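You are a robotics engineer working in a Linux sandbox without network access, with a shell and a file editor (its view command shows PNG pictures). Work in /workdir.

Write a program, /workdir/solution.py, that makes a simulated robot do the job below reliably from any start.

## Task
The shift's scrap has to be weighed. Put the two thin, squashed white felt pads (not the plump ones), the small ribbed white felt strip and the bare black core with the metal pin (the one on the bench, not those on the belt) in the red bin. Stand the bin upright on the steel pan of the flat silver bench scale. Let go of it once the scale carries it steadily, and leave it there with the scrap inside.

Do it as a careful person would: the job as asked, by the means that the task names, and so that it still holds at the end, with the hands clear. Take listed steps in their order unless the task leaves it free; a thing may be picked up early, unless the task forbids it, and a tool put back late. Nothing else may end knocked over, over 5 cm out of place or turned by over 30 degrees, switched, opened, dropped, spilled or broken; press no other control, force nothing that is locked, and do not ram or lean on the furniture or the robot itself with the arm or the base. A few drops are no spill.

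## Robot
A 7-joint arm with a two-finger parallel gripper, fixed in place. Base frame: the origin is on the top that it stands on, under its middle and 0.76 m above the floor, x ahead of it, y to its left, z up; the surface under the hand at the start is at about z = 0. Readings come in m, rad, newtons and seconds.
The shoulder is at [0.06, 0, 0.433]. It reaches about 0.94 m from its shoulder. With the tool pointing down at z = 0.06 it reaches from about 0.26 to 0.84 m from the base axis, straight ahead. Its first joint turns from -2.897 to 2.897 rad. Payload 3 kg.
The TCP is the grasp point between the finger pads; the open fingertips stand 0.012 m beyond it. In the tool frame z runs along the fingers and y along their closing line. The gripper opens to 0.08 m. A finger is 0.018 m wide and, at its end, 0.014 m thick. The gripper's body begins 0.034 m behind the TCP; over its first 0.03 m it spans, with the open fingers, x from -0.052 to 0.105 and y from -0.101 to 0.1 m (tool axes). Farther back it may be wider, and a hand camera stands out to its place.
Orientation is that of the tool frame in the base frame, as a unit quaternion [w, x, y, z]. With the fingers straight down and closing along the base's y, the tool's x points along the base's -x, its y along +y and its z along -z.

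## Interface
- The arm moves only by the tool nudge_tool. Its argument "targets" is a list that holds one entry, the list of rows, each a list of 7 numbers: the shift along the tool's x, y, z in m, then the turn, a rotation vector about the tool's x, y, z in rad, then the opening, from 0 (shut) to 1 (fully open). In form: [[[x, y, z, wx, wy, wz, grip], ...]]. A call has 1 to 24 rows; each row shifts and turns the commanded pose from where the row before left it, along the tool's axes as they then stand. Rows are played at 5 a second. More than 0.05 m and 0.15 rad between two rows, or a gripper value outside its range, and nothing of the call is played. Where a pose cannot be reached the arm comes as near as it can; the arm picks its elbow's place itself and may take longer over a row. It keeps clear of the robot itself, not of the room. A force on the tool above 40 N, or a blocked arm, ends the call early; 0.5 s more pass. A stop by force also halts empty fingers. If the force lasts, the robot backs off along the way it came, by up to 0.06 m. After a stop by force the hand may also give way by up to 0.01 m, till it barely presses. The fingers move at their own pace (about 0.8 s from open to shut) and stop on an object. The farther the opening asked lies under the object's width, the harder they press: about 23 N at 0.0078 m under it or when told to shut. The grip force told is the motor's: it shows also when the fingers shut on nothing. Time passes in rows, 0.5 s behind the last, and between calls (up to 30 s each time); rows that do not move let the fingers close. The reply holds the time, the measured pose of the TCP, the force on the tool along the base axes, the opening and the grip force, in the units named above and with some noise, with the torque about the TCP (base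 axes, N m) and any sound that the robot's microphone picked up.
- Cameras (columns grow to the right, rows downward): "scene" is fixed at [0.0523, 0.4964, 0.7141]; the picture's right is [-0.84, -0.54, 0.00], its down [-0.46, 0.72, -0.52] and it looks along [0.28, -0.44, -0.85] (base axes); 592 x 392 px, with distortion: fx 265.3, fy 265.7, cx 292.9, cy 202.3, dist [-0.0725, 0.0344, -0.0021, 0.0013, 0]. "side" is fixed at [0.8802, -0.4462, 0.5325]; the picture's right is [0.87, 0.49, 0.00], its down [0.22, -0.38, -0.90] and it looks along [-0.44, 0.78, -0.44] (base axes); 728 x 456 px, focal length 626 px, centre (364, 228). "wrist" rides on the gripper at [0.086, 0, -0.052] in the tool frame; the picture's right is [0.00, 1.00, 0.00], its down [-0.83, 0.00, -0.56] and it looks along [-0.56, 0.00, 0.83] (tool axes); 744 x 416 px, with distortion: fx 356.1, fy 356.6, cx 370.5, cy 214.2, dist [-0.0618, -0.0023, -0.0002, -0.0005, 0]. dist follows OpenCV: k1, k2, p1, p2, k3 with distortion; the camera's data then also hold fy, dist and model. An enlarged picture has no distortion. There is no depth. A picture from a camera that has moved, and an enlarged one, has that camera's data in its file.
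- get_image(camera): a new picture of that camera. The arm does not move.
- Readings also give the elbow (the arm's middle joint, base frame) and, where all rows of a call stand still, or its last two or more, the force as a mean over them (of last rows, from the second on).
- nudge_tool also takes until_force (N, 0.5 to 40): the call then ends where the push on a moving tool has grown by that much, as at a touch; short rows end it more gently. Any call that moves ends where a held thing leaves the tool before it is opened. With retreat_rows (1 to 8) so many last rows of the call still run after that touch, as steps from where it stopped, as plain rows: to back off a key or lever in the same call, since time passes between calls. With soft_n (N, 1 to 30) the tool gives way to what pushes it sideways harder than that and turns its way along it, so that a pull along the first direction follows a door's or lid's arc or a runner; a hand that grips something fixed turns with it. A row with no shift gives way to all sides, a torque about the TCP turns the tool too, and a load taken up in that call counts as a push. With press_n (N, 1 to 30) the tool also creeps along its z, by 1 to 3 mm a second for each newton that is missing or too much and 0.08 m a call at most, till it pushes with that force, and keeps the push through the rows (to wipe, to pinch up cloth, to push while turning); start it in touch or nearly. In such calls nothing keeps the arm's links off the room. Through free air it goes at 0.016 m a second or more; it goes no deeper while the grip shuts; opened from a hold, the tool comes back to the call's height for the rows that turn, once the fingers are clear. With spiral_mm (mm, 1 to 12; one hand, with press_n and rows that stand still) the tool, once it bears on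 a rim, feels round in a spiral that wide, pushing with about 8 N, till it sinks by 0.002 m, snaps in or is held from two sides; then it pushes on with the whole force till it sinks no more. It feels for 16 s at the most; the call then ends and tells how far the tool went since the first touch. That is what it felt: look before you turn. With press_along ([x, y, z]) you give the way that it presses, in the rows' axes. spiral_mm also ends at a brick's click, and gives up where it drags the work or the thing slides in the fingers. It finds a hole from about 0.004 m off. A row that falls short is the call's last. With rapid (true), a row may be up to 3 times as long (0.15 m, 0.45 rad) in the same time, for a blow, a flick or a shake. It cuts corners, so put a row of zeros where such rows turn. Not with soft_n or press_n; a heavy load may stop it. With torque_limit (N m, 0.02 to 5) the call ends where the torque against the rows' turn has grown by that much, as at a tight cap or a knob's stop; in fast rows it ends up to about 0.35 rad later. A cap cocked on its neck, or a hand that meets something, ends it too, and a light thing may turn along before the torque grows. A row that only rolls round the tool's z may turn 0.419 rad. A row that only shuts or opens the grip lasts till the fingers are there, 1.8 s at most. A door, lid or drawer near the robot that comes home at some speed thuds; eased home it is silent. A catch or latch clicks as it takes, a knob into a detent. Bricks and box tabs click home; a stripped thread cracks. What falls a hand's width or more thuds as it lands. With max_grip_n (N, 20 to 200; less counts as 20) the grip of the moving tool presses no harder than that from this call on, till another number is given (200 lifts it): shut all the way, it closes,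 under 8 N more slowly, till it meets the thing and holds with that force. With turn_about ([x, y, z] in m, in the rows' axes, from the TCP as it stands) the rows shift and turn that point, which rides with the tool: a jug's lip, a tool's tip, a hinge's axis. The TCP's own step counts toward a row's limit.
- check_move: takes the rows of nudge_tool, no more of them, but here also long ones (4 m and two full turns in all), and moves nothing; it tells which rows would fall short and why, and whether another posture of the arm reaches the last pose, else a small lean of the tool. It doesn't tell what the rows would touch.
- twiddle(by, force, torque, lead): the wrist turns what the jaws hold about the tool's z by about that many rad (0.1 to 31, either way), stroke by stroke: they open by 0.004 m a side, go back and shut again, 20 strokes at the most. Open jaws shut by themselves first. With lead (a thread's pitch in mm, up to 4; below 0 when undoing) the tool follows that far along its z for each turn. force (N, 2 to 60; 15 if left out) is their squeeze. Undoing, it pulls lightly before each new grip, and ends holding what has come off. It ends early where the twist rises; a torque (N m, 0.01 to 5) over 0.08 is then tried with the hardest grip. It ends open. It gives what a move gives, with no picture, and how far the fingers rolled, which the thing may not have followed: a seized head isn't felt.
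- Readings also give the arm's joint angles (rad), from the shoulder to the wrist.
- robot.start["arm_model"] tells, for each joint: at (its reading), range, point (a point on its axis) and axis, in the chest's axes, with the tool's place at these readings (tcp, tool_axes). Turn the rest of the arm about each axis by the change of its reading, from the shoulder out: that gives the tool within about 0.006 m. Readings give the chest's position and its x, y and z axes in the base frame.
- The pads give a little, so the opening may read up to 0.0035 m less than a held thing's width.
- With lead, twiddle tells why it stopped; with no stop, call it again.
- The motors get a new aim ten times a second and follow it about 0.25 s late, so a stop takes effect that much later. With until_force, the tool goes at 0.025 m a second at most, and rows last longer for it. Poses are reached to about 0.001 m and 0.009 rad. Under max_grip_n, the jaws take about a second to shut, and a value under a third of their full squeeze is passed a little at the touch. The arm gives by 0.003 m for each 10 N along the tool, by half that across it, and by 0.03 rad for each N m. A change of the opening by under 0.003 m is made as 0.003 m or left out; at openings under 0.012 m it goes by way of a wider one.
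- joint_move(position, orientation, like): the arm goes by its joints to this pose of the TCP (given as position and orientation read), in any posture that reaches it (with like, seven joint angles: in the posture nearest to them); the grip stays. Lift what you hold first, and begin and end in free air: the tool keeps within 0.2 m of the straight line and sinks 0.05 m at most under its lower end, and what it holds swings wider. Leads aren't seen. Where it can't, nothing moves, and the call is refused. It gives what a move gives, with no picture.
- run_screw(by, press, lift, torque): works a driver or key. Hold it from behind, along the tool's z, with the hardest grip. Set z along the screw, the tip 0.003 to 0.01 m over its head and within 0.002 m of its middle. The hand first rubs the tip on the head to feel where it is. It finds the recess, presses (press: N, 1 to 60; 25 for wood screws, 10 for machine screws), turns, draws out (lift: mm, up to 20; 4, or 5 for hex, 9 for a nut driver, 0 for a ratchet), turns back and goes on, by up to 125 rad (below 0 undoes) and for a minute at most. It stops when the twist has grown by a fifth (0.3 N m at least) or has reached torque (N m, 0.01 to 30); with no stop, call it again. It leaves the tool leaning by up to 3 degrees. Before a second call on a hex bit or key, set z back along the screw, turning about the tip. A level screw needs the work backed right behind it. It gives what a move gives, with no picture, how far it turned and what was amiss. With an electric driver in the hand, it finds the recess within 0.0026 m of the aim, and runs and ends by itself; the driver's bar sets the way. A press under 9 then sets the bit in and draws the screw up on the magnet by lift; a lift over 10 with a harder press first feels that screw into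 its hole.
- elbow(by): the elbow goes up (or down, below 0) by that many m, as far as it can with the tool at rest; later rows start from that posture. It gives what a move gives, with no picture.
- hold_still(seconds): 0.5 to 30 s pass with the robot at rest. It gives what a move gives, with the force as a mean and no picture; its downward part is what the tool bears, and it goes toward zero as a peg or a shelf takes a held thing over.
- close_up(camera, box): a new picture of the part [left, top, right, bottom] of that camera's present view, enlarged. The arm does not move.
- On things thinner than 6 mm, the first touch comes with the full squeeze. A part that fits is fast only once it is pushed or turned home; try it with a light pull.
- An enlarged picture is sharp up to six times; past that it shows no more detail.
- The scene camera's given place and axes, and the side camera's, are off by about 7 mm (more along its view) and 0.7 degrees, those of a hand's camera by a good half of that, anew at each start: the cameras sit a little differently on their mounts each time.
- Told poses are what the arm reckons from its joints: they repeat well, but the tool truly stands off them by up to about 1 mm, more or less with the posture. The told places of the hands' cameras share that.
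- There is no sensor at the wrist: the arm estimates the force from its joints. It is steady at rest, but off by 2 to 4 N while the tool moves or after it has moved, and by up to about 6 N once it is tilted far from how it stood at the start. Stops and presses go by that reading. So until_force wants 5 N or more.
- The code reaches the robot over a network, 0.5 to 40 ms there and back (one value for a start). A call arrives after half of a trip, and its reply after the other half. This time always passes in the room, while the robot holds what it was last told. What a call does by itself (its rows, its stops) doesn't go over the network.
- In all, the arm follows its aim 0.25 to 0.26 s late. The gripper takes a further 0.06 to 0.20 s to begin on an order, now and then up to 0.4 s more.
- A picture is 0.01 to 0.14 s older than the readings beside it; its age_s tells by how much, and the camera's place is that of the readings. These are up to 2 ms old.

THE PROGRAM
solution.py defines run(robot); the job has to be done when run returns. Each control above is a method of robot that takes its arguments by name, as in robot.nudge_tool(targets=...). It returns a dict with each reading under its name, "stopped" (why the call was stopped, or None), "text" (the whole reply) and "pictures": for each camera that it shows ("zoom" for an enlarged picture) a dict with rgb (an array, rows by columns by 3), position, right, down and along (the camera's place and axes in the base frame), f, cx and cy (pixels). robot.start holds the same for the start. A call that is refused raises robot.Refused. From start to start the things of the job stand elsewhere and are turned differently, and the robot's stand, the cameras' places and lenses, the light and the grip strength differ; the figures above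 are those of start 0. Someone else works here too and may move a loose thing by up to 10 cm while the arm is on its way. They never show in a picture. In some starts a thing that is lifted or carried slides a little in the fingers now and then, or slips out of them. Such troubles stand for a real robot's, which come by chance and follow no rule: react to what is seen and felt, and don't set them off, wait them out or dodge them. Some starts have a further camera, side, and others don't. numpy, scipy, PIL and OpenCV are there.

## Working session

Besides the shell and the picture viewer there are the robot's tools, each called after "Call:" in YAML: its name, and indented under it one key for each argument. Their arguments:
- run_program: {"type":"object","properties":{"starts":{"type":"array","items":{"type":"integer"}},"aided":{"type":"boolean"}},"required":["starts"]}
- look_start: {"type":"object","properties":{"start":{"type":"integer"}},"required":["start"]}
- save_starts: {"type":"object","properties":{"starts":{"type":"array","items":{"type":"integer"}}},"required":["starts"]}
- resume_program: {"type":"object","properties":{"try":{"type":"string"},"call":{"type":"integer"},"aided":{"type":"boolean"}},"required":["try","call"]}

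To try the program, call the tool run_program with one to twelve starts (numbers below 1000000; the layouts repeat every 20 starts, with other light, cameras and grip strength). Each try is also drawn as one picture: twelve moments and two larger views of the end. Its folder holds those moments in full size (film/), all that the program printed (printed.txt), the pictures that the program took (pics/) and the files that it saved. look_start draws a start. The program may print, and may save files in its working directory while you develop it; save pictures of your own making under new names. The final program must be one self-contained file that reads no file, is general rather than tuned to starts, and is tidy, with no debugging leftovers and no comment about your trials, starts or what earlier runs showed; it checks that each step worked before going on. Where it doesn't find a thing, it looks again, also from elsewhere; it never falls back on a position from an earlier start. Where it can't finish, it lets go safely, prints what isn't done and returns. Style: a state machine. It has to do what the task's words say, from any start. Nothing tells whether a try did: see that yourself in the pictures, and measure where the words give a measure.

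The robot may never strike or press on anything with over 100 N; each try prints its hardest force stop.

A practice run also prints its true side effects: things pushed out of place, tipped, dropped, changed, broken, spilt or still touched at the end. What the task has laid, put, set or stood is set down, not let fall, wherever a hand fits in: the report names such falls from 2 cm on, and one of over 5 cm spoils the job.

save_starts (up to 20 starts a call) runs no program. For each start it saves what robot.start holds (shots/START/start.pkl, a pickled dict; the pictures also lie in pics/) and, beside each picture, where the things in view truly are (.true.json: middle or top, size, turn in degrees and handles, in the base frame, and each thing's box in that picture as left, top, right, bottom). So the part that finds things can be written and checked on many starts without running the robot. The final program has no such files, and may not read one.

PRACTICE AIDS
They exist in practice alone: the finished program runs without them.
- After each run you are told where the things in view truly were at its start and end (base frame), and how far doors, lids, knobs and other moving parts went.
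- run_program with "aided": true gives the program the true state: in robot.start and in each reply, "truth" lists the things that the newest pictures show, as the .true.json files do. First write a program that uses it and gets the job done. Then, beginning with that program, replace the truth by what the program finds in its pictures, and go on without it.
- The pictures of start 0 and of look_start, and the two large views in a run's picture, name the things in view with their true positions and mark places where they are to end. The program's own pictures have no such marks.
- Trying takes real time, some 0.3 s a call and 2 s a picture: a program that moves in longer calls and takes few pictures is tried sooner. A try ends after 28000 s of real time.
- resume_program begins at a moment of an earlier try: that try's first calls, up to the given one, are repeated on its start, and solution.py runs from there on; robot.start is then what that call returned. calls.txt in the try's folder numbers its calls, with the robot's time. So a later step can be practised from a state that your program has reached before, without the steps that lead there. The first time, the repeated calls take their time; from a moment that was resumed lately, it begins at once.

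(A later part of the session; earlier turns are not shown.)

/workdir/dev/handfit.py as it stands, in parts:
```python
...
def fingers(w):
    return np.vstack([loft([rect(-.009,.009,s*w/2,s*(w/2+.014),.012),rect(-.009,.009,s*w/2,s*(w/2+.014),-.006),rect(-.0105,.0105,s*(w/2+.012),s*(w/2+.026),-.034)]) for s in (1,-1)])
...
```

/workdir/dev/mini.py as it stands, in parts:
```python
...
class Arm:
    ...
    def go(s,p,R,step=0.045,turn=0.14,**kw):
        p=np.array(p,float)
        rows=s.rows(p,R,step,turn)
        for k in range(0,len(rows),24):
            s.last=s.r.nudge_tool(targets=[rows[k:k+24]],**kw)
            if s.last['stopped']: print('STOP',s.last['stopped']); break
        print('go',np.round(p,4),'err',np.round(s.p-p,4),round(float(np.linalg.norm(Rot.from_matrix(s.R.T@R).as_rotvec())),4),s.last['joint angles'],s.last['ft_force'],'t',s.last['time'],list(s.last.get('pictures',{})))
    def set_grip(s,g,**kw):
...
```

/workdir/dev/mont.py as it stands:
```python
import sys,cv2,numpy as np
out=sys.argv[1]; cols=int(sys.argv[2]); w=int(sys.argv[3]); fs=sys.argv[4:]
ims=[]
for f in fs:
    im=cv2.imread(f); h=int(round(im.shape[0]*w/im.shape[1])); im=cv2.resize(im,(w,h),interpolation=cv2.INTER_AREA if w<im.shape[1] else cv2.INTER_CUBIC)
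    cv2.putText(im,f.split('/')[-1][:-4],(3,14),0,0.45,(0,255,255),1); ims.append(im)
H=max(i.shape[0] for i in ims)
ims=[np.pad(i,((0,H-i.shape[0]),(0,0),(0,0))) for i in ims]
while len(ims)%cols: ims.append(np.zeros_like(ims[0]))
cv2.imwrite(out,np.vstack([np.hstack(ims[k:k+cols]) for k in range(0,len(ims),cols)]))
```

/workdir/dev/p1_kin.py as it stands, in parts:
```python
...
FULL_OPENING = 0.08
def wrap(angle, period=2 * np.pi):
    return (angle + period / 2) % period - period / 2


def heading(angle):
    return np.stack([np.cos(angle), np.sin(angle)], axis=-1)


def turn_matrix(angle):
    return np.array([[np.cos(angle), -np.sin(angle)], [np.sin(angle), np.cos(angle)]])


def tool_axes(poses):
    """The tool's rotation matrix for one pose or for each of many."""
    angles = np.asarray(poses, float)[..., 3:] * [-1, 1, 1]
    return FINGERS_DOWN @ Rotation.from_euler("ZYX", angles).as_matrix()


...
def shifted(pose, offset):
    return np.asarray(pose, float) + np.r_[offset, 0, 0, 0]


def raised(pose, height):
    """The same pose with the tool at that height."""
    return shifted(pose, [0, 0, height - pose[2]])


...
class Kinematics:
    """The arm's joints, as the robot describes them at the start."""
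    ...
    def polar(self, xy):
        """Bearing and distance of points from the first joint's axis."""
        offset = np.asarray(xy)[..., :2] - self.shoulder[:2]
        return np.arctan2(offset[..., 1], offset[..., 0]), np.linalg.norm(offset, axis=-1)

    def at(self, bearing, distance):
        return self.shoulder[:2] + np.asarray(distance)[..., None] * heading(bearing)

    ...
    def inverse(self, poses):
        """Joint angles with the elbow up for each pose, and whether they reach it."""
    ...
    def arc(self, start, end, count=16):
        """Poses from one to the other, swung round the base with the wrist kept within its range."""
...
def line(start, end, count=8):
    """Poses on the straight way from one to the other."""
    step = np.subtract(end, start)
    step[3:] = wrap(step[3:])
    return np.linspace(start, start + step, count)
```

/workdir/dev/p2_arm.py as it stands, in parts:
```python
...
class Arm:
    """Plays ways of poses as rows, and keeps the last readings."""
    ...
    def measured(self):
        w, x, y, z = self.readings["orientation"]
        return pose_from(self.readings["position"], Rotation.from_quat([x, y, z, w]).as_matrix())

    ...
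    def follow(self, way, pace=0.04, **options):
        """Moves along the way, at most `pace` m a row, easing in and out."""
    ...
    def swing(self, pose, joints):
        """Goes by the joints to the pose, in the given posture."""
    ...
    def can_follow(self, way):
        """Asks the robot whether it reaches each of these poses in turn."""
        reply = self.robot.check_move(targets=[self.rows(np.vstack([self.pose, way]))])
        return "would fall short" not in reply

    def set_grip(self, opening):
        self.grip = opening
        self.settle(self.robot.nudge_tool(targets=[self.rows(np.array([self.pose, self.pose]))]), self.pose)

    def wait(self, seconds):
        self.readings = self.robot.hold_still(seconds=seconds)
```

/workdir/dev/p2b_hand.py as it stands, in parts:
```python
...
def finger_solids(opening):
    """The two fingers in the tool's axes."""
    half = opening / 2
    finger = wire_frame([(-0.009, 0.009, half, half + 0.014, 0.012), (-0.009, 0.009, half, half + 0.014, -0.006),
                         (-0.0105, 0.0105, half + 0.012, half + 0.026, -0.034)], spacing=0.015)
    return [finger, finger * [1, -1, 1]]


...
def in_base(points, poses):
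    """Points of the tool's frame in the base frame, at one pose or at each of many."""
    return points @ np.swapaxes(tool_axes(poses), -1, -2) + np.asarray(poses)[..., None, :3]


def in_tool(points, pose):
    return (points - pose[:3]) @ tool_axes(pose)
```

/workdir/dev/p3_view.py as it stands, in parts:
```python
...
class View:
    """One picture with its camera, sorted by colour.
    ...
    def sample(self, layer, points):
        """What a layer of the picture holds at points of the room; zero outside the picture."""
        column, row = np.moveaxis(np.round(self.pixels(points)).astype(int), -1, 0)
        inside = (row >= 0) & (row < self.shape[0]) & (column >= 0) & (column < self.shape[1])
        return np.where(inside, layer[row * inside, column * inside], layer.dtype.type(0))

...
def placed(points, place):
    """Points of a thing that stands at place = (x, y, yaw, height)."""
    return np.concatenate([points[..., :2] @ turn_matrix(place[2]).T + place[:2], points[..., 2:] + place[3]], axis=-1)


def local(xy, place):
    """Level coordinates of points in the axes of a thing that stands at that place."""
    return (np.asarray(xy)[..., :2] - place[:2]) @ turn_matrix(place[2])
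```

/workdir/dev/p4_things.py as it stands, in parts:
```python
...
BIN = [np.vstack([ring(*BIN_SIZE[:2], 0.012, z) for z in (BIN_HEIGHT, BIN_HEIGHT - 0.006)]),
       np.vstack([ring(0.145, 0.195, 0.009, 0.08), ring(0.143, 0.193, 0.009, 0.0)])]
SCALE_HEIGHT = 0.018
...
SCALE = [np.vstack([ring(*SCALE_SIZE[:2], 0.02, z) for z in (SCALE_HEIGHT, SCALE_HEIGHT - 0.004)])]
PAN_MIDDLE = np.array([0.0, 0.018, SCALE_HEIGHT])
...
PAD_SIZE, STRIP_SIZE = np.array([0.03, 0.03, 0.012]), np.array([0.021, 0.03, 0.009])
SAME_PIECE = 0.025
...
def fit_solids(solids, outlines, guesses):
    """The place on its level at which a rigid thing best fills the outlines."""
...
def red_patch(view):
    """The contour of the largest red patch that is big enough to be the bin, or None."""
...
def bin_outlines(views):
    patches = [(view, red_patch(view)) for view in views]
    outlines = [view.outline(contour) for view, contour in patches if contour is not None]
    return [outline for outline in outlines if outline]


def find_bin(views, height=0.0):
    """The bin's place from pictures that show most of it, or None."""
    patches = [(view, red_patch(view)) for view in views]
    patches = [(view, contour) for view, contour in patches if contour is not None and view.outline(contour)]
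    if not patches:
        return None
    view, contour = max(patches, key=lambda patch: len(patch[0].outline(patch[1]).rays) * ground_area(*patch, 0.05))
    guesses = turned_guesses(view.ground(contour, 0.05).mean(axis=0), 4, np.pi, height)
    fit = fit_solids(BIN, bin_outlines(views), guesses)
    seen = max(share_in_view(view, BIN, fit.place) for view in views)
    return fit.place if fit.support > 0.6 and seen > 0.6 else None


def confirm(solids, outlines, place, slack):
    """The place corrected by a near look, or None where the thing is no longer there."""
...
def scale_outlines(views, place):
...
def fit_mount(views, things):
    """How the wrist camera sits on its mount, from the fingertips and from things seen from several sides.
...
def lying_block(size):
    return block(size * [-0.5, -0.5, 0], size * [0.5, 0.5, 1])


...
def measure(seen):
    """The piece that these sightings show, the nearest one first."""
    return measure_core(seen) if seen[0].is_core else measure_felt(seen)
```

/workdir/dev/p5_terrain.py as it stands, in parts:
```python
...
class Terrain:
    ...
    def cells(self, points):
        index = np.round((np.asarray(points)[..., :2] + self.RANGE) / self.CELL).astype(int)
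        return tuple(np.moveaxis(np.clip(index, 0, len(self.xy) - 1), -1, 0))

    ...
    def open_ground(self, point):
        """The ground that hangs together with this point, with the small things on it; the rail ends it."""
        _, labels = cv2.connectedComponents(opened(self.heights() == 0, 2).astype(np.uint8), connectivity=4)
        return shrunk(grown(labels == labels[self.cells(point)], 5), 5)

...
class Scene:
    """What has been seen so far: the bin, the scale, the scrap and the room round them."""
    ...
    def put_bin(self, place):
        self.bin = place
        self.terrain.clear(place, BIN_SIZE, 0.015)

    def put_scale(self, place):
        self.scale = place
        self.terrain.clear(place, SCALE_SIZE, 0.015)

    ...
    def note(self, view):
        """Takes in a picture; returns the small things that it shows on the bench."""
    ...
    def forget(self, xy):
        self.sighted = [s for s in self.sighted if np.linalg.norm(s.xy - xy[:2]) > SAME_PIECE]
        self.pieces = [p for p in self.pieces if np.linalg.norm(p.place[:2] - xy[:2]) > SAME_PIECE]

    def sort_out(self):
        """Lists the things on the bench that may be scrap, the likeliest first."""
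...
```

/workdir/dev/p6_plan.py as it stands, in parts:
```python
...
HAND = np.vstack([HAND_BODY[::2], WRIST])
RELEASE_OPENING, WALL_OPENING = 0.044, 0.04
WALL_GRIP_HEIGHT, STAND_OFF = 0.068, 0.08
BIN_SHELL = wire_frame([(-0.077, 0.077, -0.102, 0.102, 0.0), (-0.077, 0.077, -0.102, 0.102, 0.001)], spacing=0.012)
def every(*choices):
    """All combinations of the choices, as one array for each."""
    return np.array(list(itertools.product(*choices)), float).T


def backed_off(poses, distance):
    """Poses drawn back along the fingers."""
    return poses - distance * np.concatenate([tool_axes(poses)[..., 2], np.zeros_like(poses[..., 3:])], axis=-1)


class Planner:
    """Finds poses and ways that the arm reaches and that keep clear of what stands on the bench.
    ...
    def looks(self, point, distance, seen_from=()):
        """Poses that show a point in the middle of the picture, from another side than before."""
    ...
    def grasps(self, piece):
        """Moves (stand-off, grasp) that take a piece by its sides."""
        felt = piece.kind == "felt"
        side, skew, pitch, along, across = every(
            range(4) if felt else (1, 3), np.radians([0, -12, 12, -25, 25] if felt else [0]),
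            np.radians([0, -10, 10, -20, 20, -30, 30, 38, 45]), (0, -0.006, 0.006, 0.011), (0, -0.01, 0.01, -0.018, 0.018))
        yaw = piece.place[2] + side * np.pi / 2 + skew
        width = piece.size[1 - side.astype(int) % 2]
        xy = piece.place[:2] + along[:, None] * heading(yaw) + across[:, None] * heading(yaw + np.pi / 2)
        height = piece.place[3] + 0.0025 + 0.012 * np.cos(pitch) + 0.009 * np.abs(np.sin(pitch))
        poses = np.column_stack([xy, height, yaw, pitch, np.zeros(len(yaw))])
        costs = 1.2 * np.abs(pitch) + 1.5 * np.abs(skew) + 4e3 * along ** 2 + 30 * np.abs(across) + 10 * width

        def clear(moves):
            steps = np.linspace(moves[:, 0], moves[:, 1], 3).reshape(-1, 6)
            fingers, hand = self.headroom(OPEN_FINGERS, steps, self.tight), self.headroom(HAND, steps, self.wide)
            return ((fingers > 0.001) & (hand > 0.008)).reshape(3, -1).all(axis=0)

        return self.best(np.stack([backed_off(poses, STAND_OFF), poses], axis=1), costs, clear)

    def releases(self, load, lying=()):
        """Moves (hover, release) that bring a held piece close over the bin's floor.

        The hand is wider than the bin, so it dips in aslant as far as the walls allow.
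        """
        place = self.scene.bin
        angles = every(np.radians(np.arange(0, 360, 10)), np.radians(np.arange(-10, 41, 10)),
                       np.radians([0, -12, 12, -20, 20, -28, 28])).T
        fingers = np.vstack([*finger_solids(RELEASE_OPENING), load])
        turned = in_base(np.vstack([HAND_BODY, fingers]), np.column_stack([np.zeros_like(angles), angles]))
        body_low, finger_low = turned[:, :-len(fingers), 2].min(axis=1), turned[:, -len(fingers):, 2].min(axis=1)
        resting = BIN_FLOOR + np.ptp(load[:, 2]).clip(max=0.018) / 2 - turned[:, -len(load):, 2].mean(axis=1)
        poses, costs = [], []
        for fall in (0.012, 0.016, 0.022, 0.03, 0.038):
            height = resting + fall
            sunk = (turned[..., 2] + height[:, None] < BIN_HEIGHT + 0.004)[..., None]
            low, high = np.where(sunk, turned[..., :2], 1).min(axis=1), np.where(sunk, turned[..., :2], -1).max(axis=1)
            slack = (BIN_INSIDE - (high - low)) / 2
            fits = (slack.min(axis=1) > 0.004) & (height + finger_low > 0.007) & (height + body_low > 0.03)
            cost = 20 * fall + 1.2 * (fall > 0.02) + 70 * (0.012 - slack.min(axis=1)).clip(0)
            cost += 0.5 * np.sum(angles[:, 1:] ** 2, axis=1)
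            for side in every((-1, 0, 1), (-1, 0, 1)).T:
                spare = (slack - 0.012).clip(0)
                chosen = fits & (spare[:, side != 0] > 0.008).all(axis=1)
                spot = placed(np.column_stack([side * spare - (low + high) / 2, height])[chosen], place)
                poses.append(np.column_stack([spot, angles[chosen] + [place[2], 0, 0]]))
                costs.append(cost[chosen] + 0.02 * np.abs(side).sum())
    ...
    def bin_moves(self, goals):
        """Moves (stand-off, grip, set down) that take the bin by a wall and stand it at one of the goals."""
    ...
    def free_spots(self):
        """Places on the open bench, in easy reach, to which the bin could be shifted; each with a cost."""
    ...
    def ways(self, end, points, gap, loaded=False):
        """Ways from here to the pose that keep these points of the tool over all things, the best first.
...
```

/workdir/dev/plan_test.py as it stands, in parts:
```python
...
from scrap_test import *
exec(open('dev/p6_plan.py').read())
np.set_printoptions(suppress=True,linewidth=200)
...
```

```bash
cd /workdir; python - <<'E'
p='dev/p6_plan.py'; s=open(p).read()
s=s.replace("""        side, skew, pitch, along, across = every(
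            range(4) if felt else (1, 3), np.radians([0, -12, 12, -25, 25] if felt else [0]),
            np.radians([0, -10, 10, -20, 20, -30, 30, 38, 45]), (0, -0.006, 0.006, 0.011), (0, -0.01, 0.01, -0.018, 0.018))
""","""        side, skew, pitch, along, across = every(
            range(4) if felt else (1, 3), np.radians([0, -12, 12, -24, 24] if felt else [0, -10, 10]),
            np.radians([0, -10, 10, -20, 20, 30, 38]), (0, -0.006, 0.006, 0.011, 0.015),
            (0, -0.01, 0.01, -0.017, 0.017, -0.021, 0.021))
""")
s=s.replace("piece.place[3] + 0.0025 +","piece.place[3] + 0.003 +")
s=s.replace("""        angles = every(np.radians(np.arange(0, 360, 10)), np.radians(np.arange(-10, 41, 10)),
                       np.radians([0, -12, 12, -20, 20, -28, 28])).T
""","""        yaws = np.arange(0, 360, 5)
        deep = every(yaws[np.abs(wrap(yaws, 180)) < 36], (5, 10, 15), (-24, -22, -20, -18, -16, 16, 18, 20, 22, 24))
        angles = np.radians(np.hstack([deep, every(yaws[::3], (-10, 0, 10, 20, 30, 40), (-10, 0, 10))]).T)
""")
s=s.replace("for fall in (0.012, 0.016, 0.022, 0.03, 0.038):","for fall in (0.015, 0.0175, 0.024, 0.032, 0.04):")
s=s.replace("BIN_HEIGHT + 0.004)[..., None]","BIN_HEIGHT + 0.003)[..., None]").replace("(height + body_low > 0.03)","(height + body_low > 0.026)")
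open(p,'w').write(s)
E
python dev/plan_test.py '(0,1,3,6,7,11,14,17,18,19)'
cat > dev/p7_job.py <<'E'

# ---------------------------------------------------------------- the job

class State(Enum):
    SURVEY = auto()
    CHOOSE = auto()
    INSPECT = auto()
    PICK = auto()
    STOW = auto()
    SEARCH = auto()
    FIND_BIN = auto()
    CHECK_CONTENTS = auto()
    FIND_SCALE = auto()
    GRIP_BIN = auto()
    CARRY_BIN = auto()
    SET_BIN_DOWN = auto()
    VERIFY = auto()
    GIVE_UP = auto()
    END = auto()


WANTED = {"felt": 3, "core": 1}
MOST_VISITS = 24
TOUCH = 8.0
# Rounds of survey poses: (bearing from the bin in degrees, distance from the base, pitch in degrees).
SURVEY_ROUNDS = [
    [(b, 0.4, -8) for b in (-50, -17, 17, 50)] + [(b, 0.34, 22) for b in (50, 17, -17, -50)],
    [(b, 0.36, 10) for b in (-85, -33, 0, 33, 85)],
    [(b, 0.36, 10) for b in (-200, -160, -120, 120, 160, 200)]]
SURVEY_HEIGHT, BEARING_RANGE = 0.44, (-2.1, 1.75)


class Job:
    """The state machine: each state is the method of that name and returns the next state."""

    def __init__(self, robot):
        self.robot = robot
        self.arm, self.kin, self.scene = Arm(robot), Kinematics(robot.start), Scene()
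        self.mount = None
        self.survey_views, self.survey_round = [], 0
        self.missing = dict(WANTED)
        self.rejected, self.lying = [], []
        self.piece = self.load = self.lost_at = None
        self.bin_grip = self.bin_goal = None
        self.weighing = False
        self.shifts = 0

    def run(self):
        state, visits = State.SURVEY, dict.fromkeys(State, 0)
        while state is not State.END:
            visits[state] += 1
            if visits[state] > MOST_VISITS:
                state = State.GIVE_UP
            debug(self, state)
            state = getattr(self, state.name.lower())()

    # -- seeing and moving

    def planner(self, but=None):
        return Planner(self.kin, self.scene, self.arm.pose, but)

    def picture(self):
        """What the wrist camera shows now."""
        solids = finger_solids(self.arm.opening)
        if self.load is not None:
            solids.append(self.load)
        picture = self.robot.get_image(camera="wrist")["pictures"]["wrist"]
        return View(picture, self.mount if self.mount is not None else np.zeros(6),
                    [in_base(solid, self.arm.measured) for solid in solids])

    def travel(self, planner, moves, load=None, gap=0.04):
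        """Goes to the beginning of the first of these moves that the robot can make; returns it, or None."""
        points = np.vstack([HAND, *finger_solids(self.arm.opening)] + ([] if load is None else [load]))
        for _, move in moves:
            for way in itertools.islice(planner.ways(move[0], points, gap, load is not None), 2):
                if self.arm.can_follow(np.vstack([way, move[1:2]])):
                    return move if self.arm.follow(way) else None
                debug(self, "cannot follow")
        return None

    def looks_at(self, point, distance, count):
        """Pictures of a point, each from another side, taken as they are asked for."""
        seen_from = []
        for _ in range(count):
            planner = self.planner()
            self.travel(planner, planner.looks(point, distance, seen_from), self.load)
            view = self.picture()
            seen_from.append(view.position)
            yield view

    def step_in(self, moves):
        """Makes the first of these moves that begins about here, feeling for a touch on the way in."""
        for _, move in moves:
            off = move[0] - self.arm.pose
            if np.linalg.norm(off[:3]) < 0.04 and np.abs(wrap(off[3:])).max() < 0.35 and self.arm.can_follow(move[:2]):
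                if self.arm.follow(line(self.arm.pose, move[0])):
                    self.arm.follow(line(move[0], move[1]), until_force=TOUCH)
                return move
        return None

    def off_aim(self, pose):
        return np.linalg.norm(self.arm.measured[:3] - pose[:3])

    def holds_piece(self):
        return self.load is not None and self.arm.opening > 0.005

    # -- finding things

    def bin_bearing(self):
        """In which direction the bin stands, by what is known so far."""
        if self.scene.bin is not None:
            return self.kin.polar(self.scene.bin)[0]
        for view in map(View, self.robot.start["pictures"].values()):
            patch = red_patch(view)
            if patch is not None:
                return self.kin.polar(view.ground(patch, 0.05).mean(axis=0))[0]
        return self.kin.polar(self.arm.pose)[0]

    def survey(self):
        """Looks over the bench from high up, wider and wider while something is missing."""
        if self.survey_round >= 2 * len(SURVEY_ROUNDS):
            return State.GIVE_UP
        centre, views = self.bin_bearing(), []
        for offset, distance, pitch in SURVEY_ROUNDS[self.survey_round % len(SURVEY_ROUNDS)]:
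            bearing = np.clip(centre + np.radians(offset), *BEARING_RANGE)
            pose = np.r_[self.kin.at(bearing, distance), SURVEY_HEIGHT, bearing, np.radians(pitch), 0]
            if views:
                self.arm.follow(self.kin.arc(self.arm.pose, pose), pace=0.045)
            elif self.mount is not None or not self.arm.swing(pose, self.kin.inverse(pose)[0][0]):
                self.travel(self.planner(), [(0, pose[None])])
            views.append(self.picture())
        self.survey_round += 1
        if self.mount is None:
            views = self.survey_views = self.survey_views + views
        bin_place, scale_place = find_bin(views), find_scale(views)
        if self.mount is None:
            if bin_place is None or scale_place is None:
                return State.SURVEY
            self.mount = fit_mount(views, [(BIN, bin_place, bin_outlines(views)),
                                           (SCALE, scale_place, scale_outlines(views, scale_place))])
            bin_place = fit_solids(BIN, bin_outlines(views), [bin_place]).place
            scale_place = fit_solids(SCALE, scale_outlines(views, scale_place), [scale_place]).place
        if bin_place is not None:
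            self.scene.put_bin(bin_place)
        if scale_place is not None:
            self.scene.put_scale(scale_place)
        for view in views:
            self.scene.note(view)
        return State.CHOOSE

    def candidates(self):
        """The pieces on the bench that are still wanted, the likeliest first."""
        for xy in self.rejected:
            self.scene.forget(xy)
        self.scene.sort_out()
        return [piece for kind, count in self.missing.items()
                for piece in [p for p in self.scene.pieces if p.kind == kind][:count]]

    def choose(self):
        if not any(self.missing.values()):
            return State.CHECK_CONTENTS
        pieces = self.candidates()
        if not pieces:
            return State.SURVEY
        self.piece = pieces[0]
        releases = self.planner().releases(in_tool(lying_block(PAD_SIZE), np.array([0, 0, 0.015, 0, 0, 0])))
        if self.shifts < 2 and (not releases or releases[0][0] > 1.6):
            return self.shift_bin()
        return State.INSPECT

    def shift_bin(self):
        self.shifts += 1
        self.weighing = False
        return State.GRIP_BIN

    def sight_piece(self, view):
        """Measures the chosen piece in a new picture, also where it has moved a little; None if it isn't shown."""
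        others = [p for p in self.scene.pieces if np.linalg.norm(p.place[:2] - self.piece.place[:2]) > SAME_PIECE]
        ground = self.scene.terrain.open_ground(self.scene.scale)
        seen = [s for s in self.scene.note(view) if s.whole and ground[self.scene.terrain.cells(s.xy)]
                and all(np.linalg.norm(s.xy - p.place[:2]) > SAME_PIECE for p in others)]
        if not seen:
            return None
        nearest = min(seen, key=lambda s: np.linalg.norm(s.xy - self.piece.place[:2]))
        moved = np.linalg.norm(nearest.xy - self.piece.seen[0].xy)
        if moved > 0.13:
            return None
        before = [s for s in self.piece.seen[:2] if moved < 0.01 and s.is_core == nearest.is_core]
        return measure([nearest] + before)

    def inspect(self):
        """Looks at the chosen piece from near by."""
        for view in self.looks_at(np.r_[self.piece.place[:2], 0.006], 0.26, 3):
            piece = self.sight_piece(view)
            if piece is not None:
                self.piece = piece
                return State.PICK
        self.scene.forget(self.piece.place)
        return State.CHOOSE

    def pick(self):
        planner = self.planner(but=self.piece.place)
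        moves = planner.grasps(self.piece)
        debug(self, "grasps", moves[:1])
        if self.travel(planner, moves) is None:
            return State.CHOOSE
        view = self.picture()
        piece = self.sight_piece(view)
        debug(self, "piece", piece)
        if piece is None and view.sample(view.green, np.r_[self.piece.place[:2], 0.006]):
            self.lost_at = self.piece.place
            return State.SEARCH
        self.piece = piece or self.piece
        if self.piece.misfit > 1.5 or not self.missing[self.piece.kind]:
            self.rejected.append(self.piece.place)
            return State.CHOOSE
        move = self.step_in(self.planner(but=self.piece.place).grasps(self.piece))
        if move is None:
            return State.PICK
        if self.off_aim(move[1]) < 0.004:
            self.arm.set_grip(0.0)
            debug(self, "closed", self.arm.opening)
            if 0.006 < self.arm.opening < 0.04:
                held = np.r_[self.piece.place[:2], 0] - move[1, :3]
                centred = shifted(move[1], tool_axes(move[1])[:, 1] * (held @ tool_axes(move[1])[:, 1]))
                self.load = in_tool(placed(np.vstack(self.piece.solids), self.piece.place), centred)
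                self.scene.forget(self.piece.place)
                return State.STOW
            self.arm.set_grip(FULL_OPENING)
        self.arm.follow(line(self.arm.pose, move[0]))
        self.lost_at = self.piece.place
        return State.SEARCH

    def drop_noticed(self):
        self.lost_at, self.load = self.arm.measured, None
        self.arm.follow(line(self.arm.pose, raised(self.arm.pose, max(self.arm.pose[2], 0.15))))
        self.arm.set_grip(FULL_OPENING)
        return State.SEARCH

    def stow(self):
        """Carries the piece to the bin and lets it go close over the bin's floor."""
        planner = self.planner()
        arrived = self.travel(planner, planner.releases(self.load, self.lying), self.load, gap=0.03) is not None
        if not self.holds_piece():
            return self.drop_noticed()
        place = confirm(BIN, bin_outlines([self.picture()]), self.scene.bin, 0.03) if arrived else None
        debug(self, "bin", place)
        if place is None:
            return State.FIND_BIN
        self.scene.put_bin(place)
        moves = self.planner().releases(self.load, self.lying)
        move = self.step_in(moves)
        debug(self, "release", moves[:1], self.arm.measured)
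        if move is None:
            return State.STOW
        view = self.picture()
        round_fingers = np.column_stack([move[1, :2] + 0.025 * heading(np.arange(12) * np.pi / 6), np.full(12, 0.01)])
        inside = self.off_aim(move[1]) < 0.012 and view.sample(view.green, round_fingers).mean() < 0.15
        if not self.holds_piece():
            return self.drop_noticed()
        if inside:
            self.arm.set_grip(RELEASE_OPENING)
            self.missing[self.piece.kind] -= 1
            self.lying.append(move[1, :2])
            self.load = None
        self.arm.follow(line(self.arm.pose, move[0]))
        if not inside:
            return State.FIND_BIN
        self.arm.set_grip(FULL_OPENING)
        return State.CHOOSE

    def search(self):
        """Looks round the place where a piece was lost from sight or from the fingers."""
        for view in self.looks_at(np.r_[self.lost_at[:2], 0.006], 0.36, 3):
            self.scene.note(view)
            if len(self.candidates()) >= sum(self.missing.values()):
                return State.CHOOSE
        return State.CHECK_CONTENTS

    def locate_bin(self, height=0.0):
        """Finds the bin anew near its last place; returns the picture that shows it, or None."""
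        for view in self.looks_at(np.r_[self.scene.bin[:2], 0.05], 0.4, 3):
            place = find_bin([view], height)
            if place is not None:
                self.scene.put_bin(place)
                return view
        return None

    def find_bin(self):
        view = self.locate_bin()
        if self.load is not None:
            return State.STOW if view is not None else State.GIVE_UP
        if view is None:
            return State.SURVEY
        self.scene.note(view)
        return State.CHOOSE

    def check_contents(self):
        view = self.locate_bin()
        if view is None:
            return State.SURVEY
        self.scene.note(view)
        if any(self.missing.values()):
            return State.CHOOSE
        return State.FIND_SCALE

    def find_scale(self):
        for view in self.looks_at(np.r_[self.scene.scale[:2], SCALE_HEIGHT], 0.4, 4):
            place = find_scale([view])
            if place is not None:
                self.scene.put_scale(place)
                self.scene.note(view)
                self.weighing = True
                return State.GRIP_BIN
        return State.SURVEY

    # -- moving the bin

    def bin_goals(self):
        """Places (x, y, yaw, height, cost) for the bin: crosswise on the pan, clear of the button; or on the bench."""
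        if not self.weighing:
            return self.planner(but=self.scene.bin).free_spots()
        x, y, height = placed(PAN_MIDDLE, self.scene.scale)
        return [np.r_[x, y, self.scene.scale[2] + turn, height, 0] for turn in (-np.pi / 2, np.pi / 2)]

    def grip_bin(self):
        goals = self.bin_goals()
        if not goals:
            return State.CHOOSE
        planner = self.planner(but=self.scene.bin)
        moves = planner.bin_moves(goals)
        debug(self, "bin moves", moves[:1])
        if self.travel(self.planner(), moves) is None:
            return State.FIND_BIN
        place = confirm(BIN, bin_outlines([self.picture()]), self.scene.bin, 0.03)
        debug(self, "bin", place)
        if place is None:
            return State.FIND_BIN
        self.scene.put_bin(place)
        self.arm.set_grip(WALL_OPENING)
        move = self.step_in(self.planner(but=place).bin_moves(goals))
        if move is not None and self.off_aim(move[1]) < 0.004:
            self.arm.set_grip(0.0)
            debug(self, "closed", self.arm.opening)
            if self.holds_bin():
                self.bin_grip, self.bin_goal = move[1], move[2]
                return State.CARRY_BIN
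            self.arm.set_grip(WALL_OPENING)
        if move is not None:
            self.arm.follow(line(self.arm.pose, move[0]))
        self.arm.set_grip(FULL_OPENING)
        return State.FIND_BIN

    def holds_bin(self):
        return 0.0015 < self.arm.opening < 0.012

    def carried_bin(self, pose):
        """The bin's place with the hand that holds it at this pose."""
        turn = pose[3] - self.bin_grip[3]
        xy = pose[:2] + turn_matrix(turn) @ (self.scene.bin[:2] - self.bin_grip[:2])
        return np.r_[xy, self.scene.bin[2] + turn, pose[2] - WALL_GRIP_HEIGHT]

    def let_go_of_bin(self):
        place = self.carried_bin(self.arm.measured)
        self.arm.set_grip(WALL_OPENING)
        self.arm.follow(line(self.arm.pose, backed_off(self.arm.pose, STAND_OFF)))
        self.arm.set_grip(FULL_OPENING)
        self.scene.bin, self.bin_grip = place, None

    def carry_bin(self):
        shell = in_tool(placed(BIN_SHELL, self.scene.bin), self.bin_grip)
        hover = shifted(self.bin_goal, [0, 0, 0.02])
        move = self.travel(self.planner(but=self.scene.bin), [(0, np.array([hover, self.bin_goal]))], shell, gap=0.018)
        if not self.holds_bin():
            self.let_go_of_bin()
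            return State.FIND_BIN
        if move is None:
            return State.GIVE_UP
        if self.weighing:
            old = self.scene.scale
            place = confirm(SCALE, scale_outlines([self.picture()], old), old, 0.03)
            debug(self, "scale", old, place)
            if place is None:
                self.weighing, self.bin_goal = False, self.bin_grip
                return State.CARRY_BIN
            self.scene.scale = place
            self.bin_goal = shifted(self.bin_goal, placed(PAN_MIDDLE, place) - placed(PAN_MIDDLE, old))
            self.arm.follow(line(hover, raised(self.bin_goal, hover[2])))
        return State.SET_BIN_DOWN

    def set_bin_down(self):
        self.arm.follow(line(self.arm.pose, shifted(self.bin_goal, [0, 0, -0.012])), pace=0.004, until_force=5.0)
        for _ in range(2):
            self.arm.wait(1.0)
            debug(self, "down", self.arm.measured - self.bin_goal, self.arm.readings["ft_force"])
        self.let_go_of_bin()
        return State.VERIFY if self.weighing else State.FIND_BIN

    def verify(self):
        view = self.locate_bin(SCALE_HEIGHT)
        debug(self, "final", view and local(self.scene.bin, self.scene.scale))
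        return State.END

    def give_up(self):
        print("Not done")
        return State.END


def run(robot):
    Job(robot).run()
E
cat > dev/p8_debug.py <<'E'


def debug(job, *items):
    def short(x):
        if isinstance(x, State): return x.name
        if isinstance(x, Scrap): return f"{x.kind} {short(x.place[:3])} size {short(x.size*1000)} misfit {x.misfit:.2f} n{len(x.seen)}"
        if isinstance(x, np.ndarray): return np.array2string(x, precision=3, suppress_small=True, max_line_width=200).replace("\n", "")
        if isinstance(x, (list, tuple)): return "(" + " ".join(map(short, x)) + ")"
        if isinstance(x, float): return f"{x:.4f}"
        return str(x)
    r = job.arm.readings
    line_ = f"{r['time']:6.1f} " + " ".join(map(short, items))
    if isinstance(items[0], State): line_ += f"   at {short(job.arm.pose)} q {short(job.arm.joints)} open {r['opening']:.4f} {r.get('stopped') or ''}"
    with open("log.txt", "a") as f: f.write(line_ + "\n")
E
cat > build.sh <<'E'
cd /workdir; cat dev/p0_head.py dev/p1_kin.py dev/p2_arm.py dev/p2b_hand.py dev/p3_view.py dev/p4_things.py dev/p5_terrain.py dev/p6_plan.py dev/p7_job.py dev/p8_debug.py > solution.py; python -c "import solution"; wc -l solution.py
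E
sh build.sh
```

```text
0 felt 1.2 r0.83 z0.018 tw-146 p30 r0 off0 | rel 0.68 r0.37 z0.034 tw-13 p10 r18 | bin 0.17 r0.44 z0.068 tw-75 p0 r0 > r0.62 z0.086 tw-34 p0 r0 spots 2 2.0
1 | rel 0.72 r0.30 z0.034 tw16 p10 r18 | bin 0.10 r0.38 z0.068 tw-51 p0 r0 > r0.56 z0.086 tw-38 p0 r0 spots 6 1.9
3 core 1.0 r0.64 z0.017 tw82 p20 r0 off0 | rel 0.65 r0.42 z0.034 tw-4 p10 r-18 | bin 0.26 r0.50 z0.068 tw60 p0 r0 > r0.48 z0.086 tw-19 p0 r0 spots 6 1.6
6 | rel 2.13 r0.78 z0.058 tw29 p0 r0 | bin 0.41 r0.82 z0.068 tw23 p-10 r0 > r0.64 z0.086 tw21 p-10 r0 spots 6 2.9
7 felt 0.8 r0.23 z0.017 tw-10 p20 r0 off0 | rel 0.70 r0.78 z0.034 tw-57 p10 r18 | bin 0.13 r0.69 z0.068 tw57 p0 r0 > r0.55 z0.086 tw25 p0 r0 spots 2 1.6
11 | rel 0.69 r0.43 z0.034 tw60 p10 r18 | bin 0.07 r0.48 z0.068 tw-12 p0 r0 > r0.55 z0.086 tw-33 p0 r0 spots 6 1.6
14 | rel 0.68 r0.40 z0.034 tw-49 p10 r-18 | bin 0.11 r0.43 z0.068 tw4 p0 r0 > r0.51 z0.086 tw-36 p0 r0 spots 5 2.2
17 | rel 0.67 r0.39 z0.034 tw-31 p10 r-18 | bin 0.18 r0.39 z0.068 tw21 p0 r0 > r0.57 z0.086 tw-37 p0 r0 spots 6 2.1
18 felt 2.7 r0.84 z0.018 tw-152 p38 r0 off24 | rel 0.79 r0.29 z0.034 tw18 p10 r-18 | bin 0.28 r0.37 z0.068 tw-102 p0 r0 > r0.67 z0.086 tw-40 p0 r0 spots 2 3.8
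19 felt 2.9 r0.84 z0.018 tw-152 p38 r0 off23 | rel 0.86 r0.25 z0.034 tw-24 p10 r-18 | bin 0.35 r0.32 z0.068 tw45 p0 r0 > r0.58 z0.086 tw-30 p0 r0 spots 6 2.9
1440 solution.py
```

Call:
run_program:
  starts: [40]

```text
start 40: the program ran to its end; ended at 584 s after 463 calls; force stops 1, the hardest at 40 N; side effects: reject bin is still touched; picture: runs/006_start40/film.png
truly, at the start (base frame, m): crushed pad middle [0.816, 0.338, 0.006], turned -10.0 degrees; reject bin middle [0.322, 0.265, 0.043], turned -153.0 degrees; crushed pad middle [0.689, 0.359, 0.006], turned -2.0 degrees; ribbed felt strip middle [0.558, 0.601, 0.005], turned -135.0 degrees; core with a torn wire middle [0.552, 0.481, 0.009], turned -135.0 degrees; bench scale pan top [0.614, 0.164, 0.018], turned -135.0 degrees; bench scale tare button middle [0.501, 0.199, 0.019], slid to -0.0 (shut 0.0, open 0.002); bench scale middle [0.601, 0.177, 0.009], turned -135.0 degrees; wick sleeve middle [0.428, 0.031, 0.012], turned -79.0 degrees; wick sleeve middle [0.433, 0.027, 0.013], turned -82.0 degrees; wick sleeve middle [0.416, 0.017, 0.017], turned 3.0 degrees; wick sleeve middle [0.441, 0.027, 0.009], turned -74.0 degrees; wick sleeve middle [0.408, 0.019, 0.013], turned 10.0 degrees; wick sleeve middle [0.445, 0.023, 0.008], turned -72.0 degrees; wick sleeve middle [0.416, 0.013, 0.013], turned -52.0 degrees; wick sleeve middle [0.427, 0.012, 0.013], turned -37.0 degrees
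truly, at the end (base frame, m): crushed pad middle [0.561, 0.158, 0.046], turned -80.0 degrees; reject bin middle [0.609, 0.163, 0.08], turned 135.0 degrees; crushed pad middle [0.672, 0.207, 0.047], turned 81.0 degrees; ribbed felt strip middle [0.611, 0.245, 0.045], turned 133.0 degrees; core with a torn wire middle [0.65, 0.173, 0.05], turned -139.0 degrees; bench scale pan top [0.614, 0.164, 0.018], turned -135.0 degrees; bench scale middle [0.601, 0.177, 0.009], turned -135.0 degrees; bench scale tare button middle [0.501, 0.199, 0.019], slid to -0.0 (shut 0.0, open 0.002); vaporiser core middle [0.853, -0.016, 0.006], turned -24.0 degrees; finished core middle [0.943, 0.078, 0.006], turned 132.0 degrees; fitted pad middle [0.955, 0.089, 0.007], turned 132.0 degrees; sleeve tray middle [0.466, -0.112, 0.021], turned -130.0 degrees
truly, parts that move: bench scale tare button slides from 0 (shut) to 2 (open) mm: -0 at the start, -0 to -0 on the way, -0 at the end; tester power switch turns from 0 (shut) to 90 (open) degrees: 90 at the start, 90 to 90 on the way, 90 at the end; test key slides from 0 (shut) to 5 (open) mm: -0 at the start, -0 to -0 on the way, -0 at the end; call lamp switch turns from 0 (shut) to 90 (open) degrees: 0 at the start, 0 to 0 on the way, 0 at the end; emergency stop slides from 0 (shut) to 9 (open) mm: -0 at the start, -0 to -0 on the way, -0 at the end; bench lamp switch turns from 0 (shut) to 90 (open) degrees: 90 at the start, 90 to 90 on the way, 90 at the end
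Not done
```

```bash
cd /workdir; ls runs/006_start40; head -75 runs/006_start40/log.txt | cut -c1-230
```

```text
calls.txt
film
film.png
log.txt
pics
printed.txt
solution.py
   0.0 SURVEY   at [ 0.429  0.227  0.332 -0.     0.     0.   ] q [ 0.511 -0.195  0.04   2.573  0.01   0.764  0.543] open 0.0800 
  16.2 CHOOSE   at [ 0.398 -0.035  0.44  -0.104  0.384  0.   ] q [ 0.042 -0.398 -0.133  2.412 -0.037  1.508  0.04 ] open 0.0800 
  16.2 INSPECT   at [ 0.398 -0.035  0.44  -0.104  0.384  0.   ] q [ 0.042 -0.398 -0.133  2.412 -0.037  1.508  0.04 ] open 0.0800 
  27.4 PICK   at [0.797 0.359 0.177 2.443 0.524 0.   ] q [ 0.463  1.211  0.159  0.862 -0.766  1.016 -1.534] open 0.0800 
  27.4 grasps ((1.1360 [[0.777 0.344 0.087 2.978 0.524 0.   ] [0.816 0.338 0.018 2.978 0.524 0.   ]]))
  30.0 piece felt [0.816 0.337 1.404] size [31.582 28.533  2.122] misfit 1.44 n3
  36.4 closed 0.0163
  36.4 STOW   at [0.816 0.337 0.018 2.975 0.524 0.   ] q [ 0.361  1.616  0.216  0.6   -0.852  0.602 -2.035] open 0.0163 
  40.9 bin [0.325 0.263 0.472 0.   ]
  47.4 release ((0.3746 [[ 0.341  0.226  0.155  3.264  0.087 -0.279] [ 0.341  0.226  0.041  3.264  0.087 -0.279]])) [ 0.341  0.226  0.04  -3.013  0.083 -0.279]
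  51.0 CHOOSE   at [ 0.341  0.226  0.155  3.264  0.087 -0.279] q [ 0.264  0.211  0.398  2.7   -0.878  0.48  -1.763] open 0.0800 
  51.0 INSPECT   at [ 0.341  0.226  0.155  3.264  0.087 -0.279] q [ 0.264  0.211  0.398  2.7   -0.878  0.48  -1.763] open 0.0800 
  55.6 PICK   at [0.661 0.349 0.177 3.491 0.524 0.   ] q [ 0.204  0.75   0.255  1.822 -1.225  0.18  -1.974] open 0.0800 
  55.6 grasps ((0.3144 [[0.689 0.358 0.095 3.113 0.    0.   ] [0.689 0.358 0.015 3.113 0.    0.   ]]))
  58.4 piece felt [ 0.687  0.358 -0.027] size [30.66  30.325  6.795] misfit 0.75 n3
  64.6 closed 0.0160
  64.6 STOW   at [ 0.687  0.359  0.015  3.116 -0.004 -0.   ] q [ 0.19   1.302  0.463  1.194 -0.646  0.791 -2.306] open 0.0160 stopped in row 1: the force on the tool passed its limit at 40 N (the readings are from after the stop);
  72.1 bin [0.319 0.266 0.477 0.   ]
  78.9 release ((0.5298 [[ 0.3    0.307  0.155  6.411  0.175 -0.349] [ 0.3    0.307  0.035  6.411  0.175 -0.349]])) [ 0.3    0.306  0.034  0.127  0.169 -0.346]
  82.9 CHOOSE   at [ 0.3    0.307  0.155  0.128  0.175 -0.349] q [ 0.01   0.339  0.85   2.712  0.869  0.155 -0.136] open 0.0800 
  82.9 INSPECT   at [ 0.3    0.307  0.155  0.128  0.175 -0.349] q [ 0.01   0.339  0.85   2.712  0.869  0.155 -0.136] open 0.0800 
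  87.0 PICK   at [ 0.581  0.58   0.177 -0.698  0.524  0.   ] q [0.63  1.201 0.204 0.855 0.344 1.204 1.265] open 0.0800 
  87.0 grasps ((0.5832 [[ 0.549  0.592  0.095  0.793 -0.175  0.   ] [ 0.559  0.602  0.016  0.793 -0.175  0.   ]]))
  91.2 piece felt [0.558 0.602 0.786] size [20.742 30.153  8.086] misfit 0.14 n2
  97.6 closed 0.0150
  97.6 STOW   at [ 0.558  0.602  0.016  0.786 -0.175  0.   ] q [ 0.798  1.381  0.134  0.967 -0.227  0.632  0.199] open 0.0150 
 101.8 bin [0.319 0.266 0.471 0.   ]
 108.6 release ((0.6563 [[ 0.267  0.284  0.155  0.471  0.175 -0.349] [ 0.267  0.284  0.037  0.471  0.175 -0.349]])) [ 0.268  0.284  0.036  0.474  0.171 -0.348]
 112.4 CHOOSE   at [ 0.267  0.284  0.155  0.471  0.175 -0.349] q [-0.274  0.36   1.033  2.815  0.363  0.216 -0.058] open 0.0796 
 112.4 INSPECT   at [ 0.267  0.284  0.155  0.471  0.175 -0.349] q [-0.274  0.36   1.033  2.815  0.363  0.216 -0.058] open 0.0796 
 116.9 PICK   at [ 0.594  0.461  0.177 -0.349  0.524  0.   ] q [0.379 1.045 0.361 1.154 0.113 1.281 0.916] open 0.0796 
 116.9 grasps ((0.3052 [[0.564 0.467 0.095 5.465 0.    0.   ] [0.564 0.467 0.015 5.465 0.    0.   ]]))
 120.1 piece core [0.561 0.47  0.761] size [28. 42. 19.] misfit 0.33 n3
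 126.7 closed 0.0248
 126.7 STOW   at [ 0.561  0.47   0.015 -0.809  0.     0.   ] q [ 0.728  1.112  0.026  1.456 -0.044  0.572  1.588] open 0.0248 
 130.8 bin None
 130.8 FIND_BIN   at [0.362 0.259 0.155 0.471 0.    0.175] q [ 0.578  0.243  0.096  2.653 -0.614  0.337  0.792] open 0.0248 
 134.0 STOW   at [0.334 0.278 0.361 0.698 0.524 0.   ] q [ 0.62  -0.065  0.152  2.295  0.049  1.433  0.051] open 0.0248 
 137.6 bin None
 137.6 FIND_BIN   at [0.363 0.257 0.155 0.482 0.    0.175] q [ 0.524  0.244  0.141  2.649 -0.644  0.346  0.799] open 0.0248 
 140.8 STOW   at [0.335 0.276 0.361 0.698 0.524 0.   ] q [ 0.569 -0.07   0.199  2.3    0.047  1.431  0.049] open 0.0247 
 144.6 bin None
 144.6 FIND_BIN   at [0.363 0.257 0.155 0.481 0.    0.175] q [ 0.476  0.246  0.182  2.649 -0.667  0.347  0.808] open 0.0247 
 147.8 STOW   at [0.335 0.276 0.361 0.698 0.524 0.   ] q [ 0.581 -0.072  0.185  2.302  0.045  1.428  0.051] open 0.0247 
 151.6 bin [0.325 0.269 0.46  0.   ]
 157.9 release ((2.0130 [[ 0.345  0.307  0.155  0.46   0.    -0.175] [ 0.345  0.307  0.047  0.46   0.    -0.175]])) [ 0.344  0.306  0.046  0.462 -0.    -0.177]
 161.7 CHOOSE   at [ 0.345  0.307  0.155  0.46   0.    -0.175] q [ 0.644  0.274  0.211  2.648  0.597  0.19  -0.201] open 0.0800 
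 161.7 CHECK_CONTENTS   at [ 0.345  0.307  0.155  0.46   0.    -0.175] q [ 0.644  0.274  0.211  2.648  0.597  0.19  -0.201] open 0.0800 
 164.3 FIND_SCALE   at [0.343 0.275 0.361 0.349 0.524 0.   ] q [ 0.588 -0.079  0.099  2.316  0.175  1.4    0.264] open 0.0800 
 167.3 GRIP_BIN   at [0.621 0.178 0.329 0.    0.524 0.   ] q [ 0.326  0.539 -0.084  1.532  0.162  1.58   0.206] open 0.0800 
 167.3 bin moves ((0.1867 [[0.385 0.299 0.148 2.054 0.    0.   ] [0.385 0.299 0.068 2.054 0.    0.   ] [0.666 0.113 0.086 7.072 0.    0.   ]]))
 172.4 bin [0.322 0.268 0.482 0.   ]
 179.4 closed 0.0038
 179.4 CARRY_BIN   at [0.387 0.302 0.068 2.052 0.    0.   ] q [ 0.595  0.593  0.07   2.461 -0.396  0.091 -1.005] open 0.0038 
 183.5 scale [0.602 0.177 3.93  0.   ] None
 183.5 CARRY_BIN   at [0.666 0.113 0.106 0.788 0.    0.   ] q [ 0.22   0.737 -0.037  1.913  0.054  0.494 -0.639] open 0.0038 
 187.4 SET_BIN_DOWN   at [0.387 0.302 0.088 2.052 0.    0.   ] q [ 0.548  0.531  0.115  2.489 -0.401  0.133 -1.004] open 0.0038 
 191.2 down [ 0.    -0.001 -0.001 -0.002  0.     0.   ] (-0.9000 -0.9000 -2.1000)
 192.7 down [ 0.    -0.001 -0.001 -0.002  0.     0.   ] (-0.4000 -0.6000 -0.3000)
 196.5 FIND_BIN   at [ 0.387  0.301  0.147  2.05  -0.003  0.001] q [ 0.429  0.346  0.253  2.552 -0.323  0.269 -1.07 ] open 0.0798 
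 199.1 CHOOSE   at [0.313 0.284 0.361 2.094 0.524 0.   ] q [ 0.421 -0.323  0.607  2.559 -0.318  1.114 -0.934] open 0.0798 
 199.1 CHECK_CONTENTS   at [0.313 0.284 0.361 2.094 0.524 0.   ] q [ 0.421 -0.323  0.607  2.559 -0.318  1.114 -0.934] open 0.0798 
 200.4 FIND_SCALE   at [0.311 0.279 0.361 2.094 0.524 0.   ] q [ 0.426 -0.34   0.6    2.576 -0.309  1.108 -0.942] open 0.0798 
 203.3 GRIP_BIN   at [0.605 0.196 0.329 1.396 0.524 0.   ] q [ 0.155  0.407  0.36   1.794 -0.546  1.365 -0.658] open 0.0798 
 203.3 bin moves ((0.1190 [[0.388 0.297 0.148 2.046 0.    0.   ] [0.388 0.297 0.068 2.046 0.    0.   ] [0.665 0.113 0.086 7.072 0.    0.   ]]))
 206.5 bin [0.323 0.267 0.489 0.   ]
 213.7 closed 0.0038
 213.7 CARRY_BIN   at [0.387 0.301 0.068 2.059 0.    0.   ] q [ 0.382  0.62   0.213  2.416 -0.827  0.171 -0.681] open 0.0038 
 217.7 scale [0.601 0.177 3.93  0.   ] None
 217.7 CARRY_BIN   at [0.665 0.113 0.106 0.789 0.    0.   ] q [ 0.005  0.744  0.173  1.909 -0.251  0.51  -0.436] open 0.0038 
 221.6 SET_BIN_DOWN   at [0.387 0.301 0.088 2.059 0.    0.   ] q [ 0.326  0.557  0.274  2.454 -0.764  0.201 -0.742] open 0.0038 
 225.3 down [ 0.     0.     0.    -0.005  0.001 -0.002] (0.1000 0.0000 -1.9000)
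 226.8 down [ 0.     0.     0.    -0.005  0.001 -0.002] (0.1000 0.0000 -1.9000)
 230.7 FIND_BIN   at [ 0.387  0.301  0.148  2.055  0.001 -0.002] q [ 0.159  0.384  0.478  2.531 -0.592  0.316 -0.887] open 0.0798 
 233.4 CHOOSE   at [0.313 0.284 0.361 2.094 0.524 0.   ] q [ 0.101 -0.447  0.92   2.573 -0.145  1.073 -1.079] open 0.0798 
```

```bash
cd /workdir; d=runs/006_start40; ls $d/pics/*_wrist.png | sed -n '10,34p' > /tmp/l; python dev/mont.py /tmp/m.png 5 380 $(cat /tmp/l); grep -n -B1 -A1 "40 N" $d/calls.txt | cut -c1-400; sed -n '17,30p' $d/calls.txt | cut -c1-150
```

```text
17 21.2 s check_move
18 24.3 s nudge_tool
19 27.4 s nudge_tool
20 27.4 s get_image
21 27.9 s check_move
22 30.0 s nudge_tool
23 30.0 s get_image
24 30.6 s check_move
25 31.3 s nudge_tool
26 35.0 s nudge_tool
27 36.4 s nudge_tool
28 37.0 s check_move
29 40.9 s nudge_tool
30 40.9 s get_image
```

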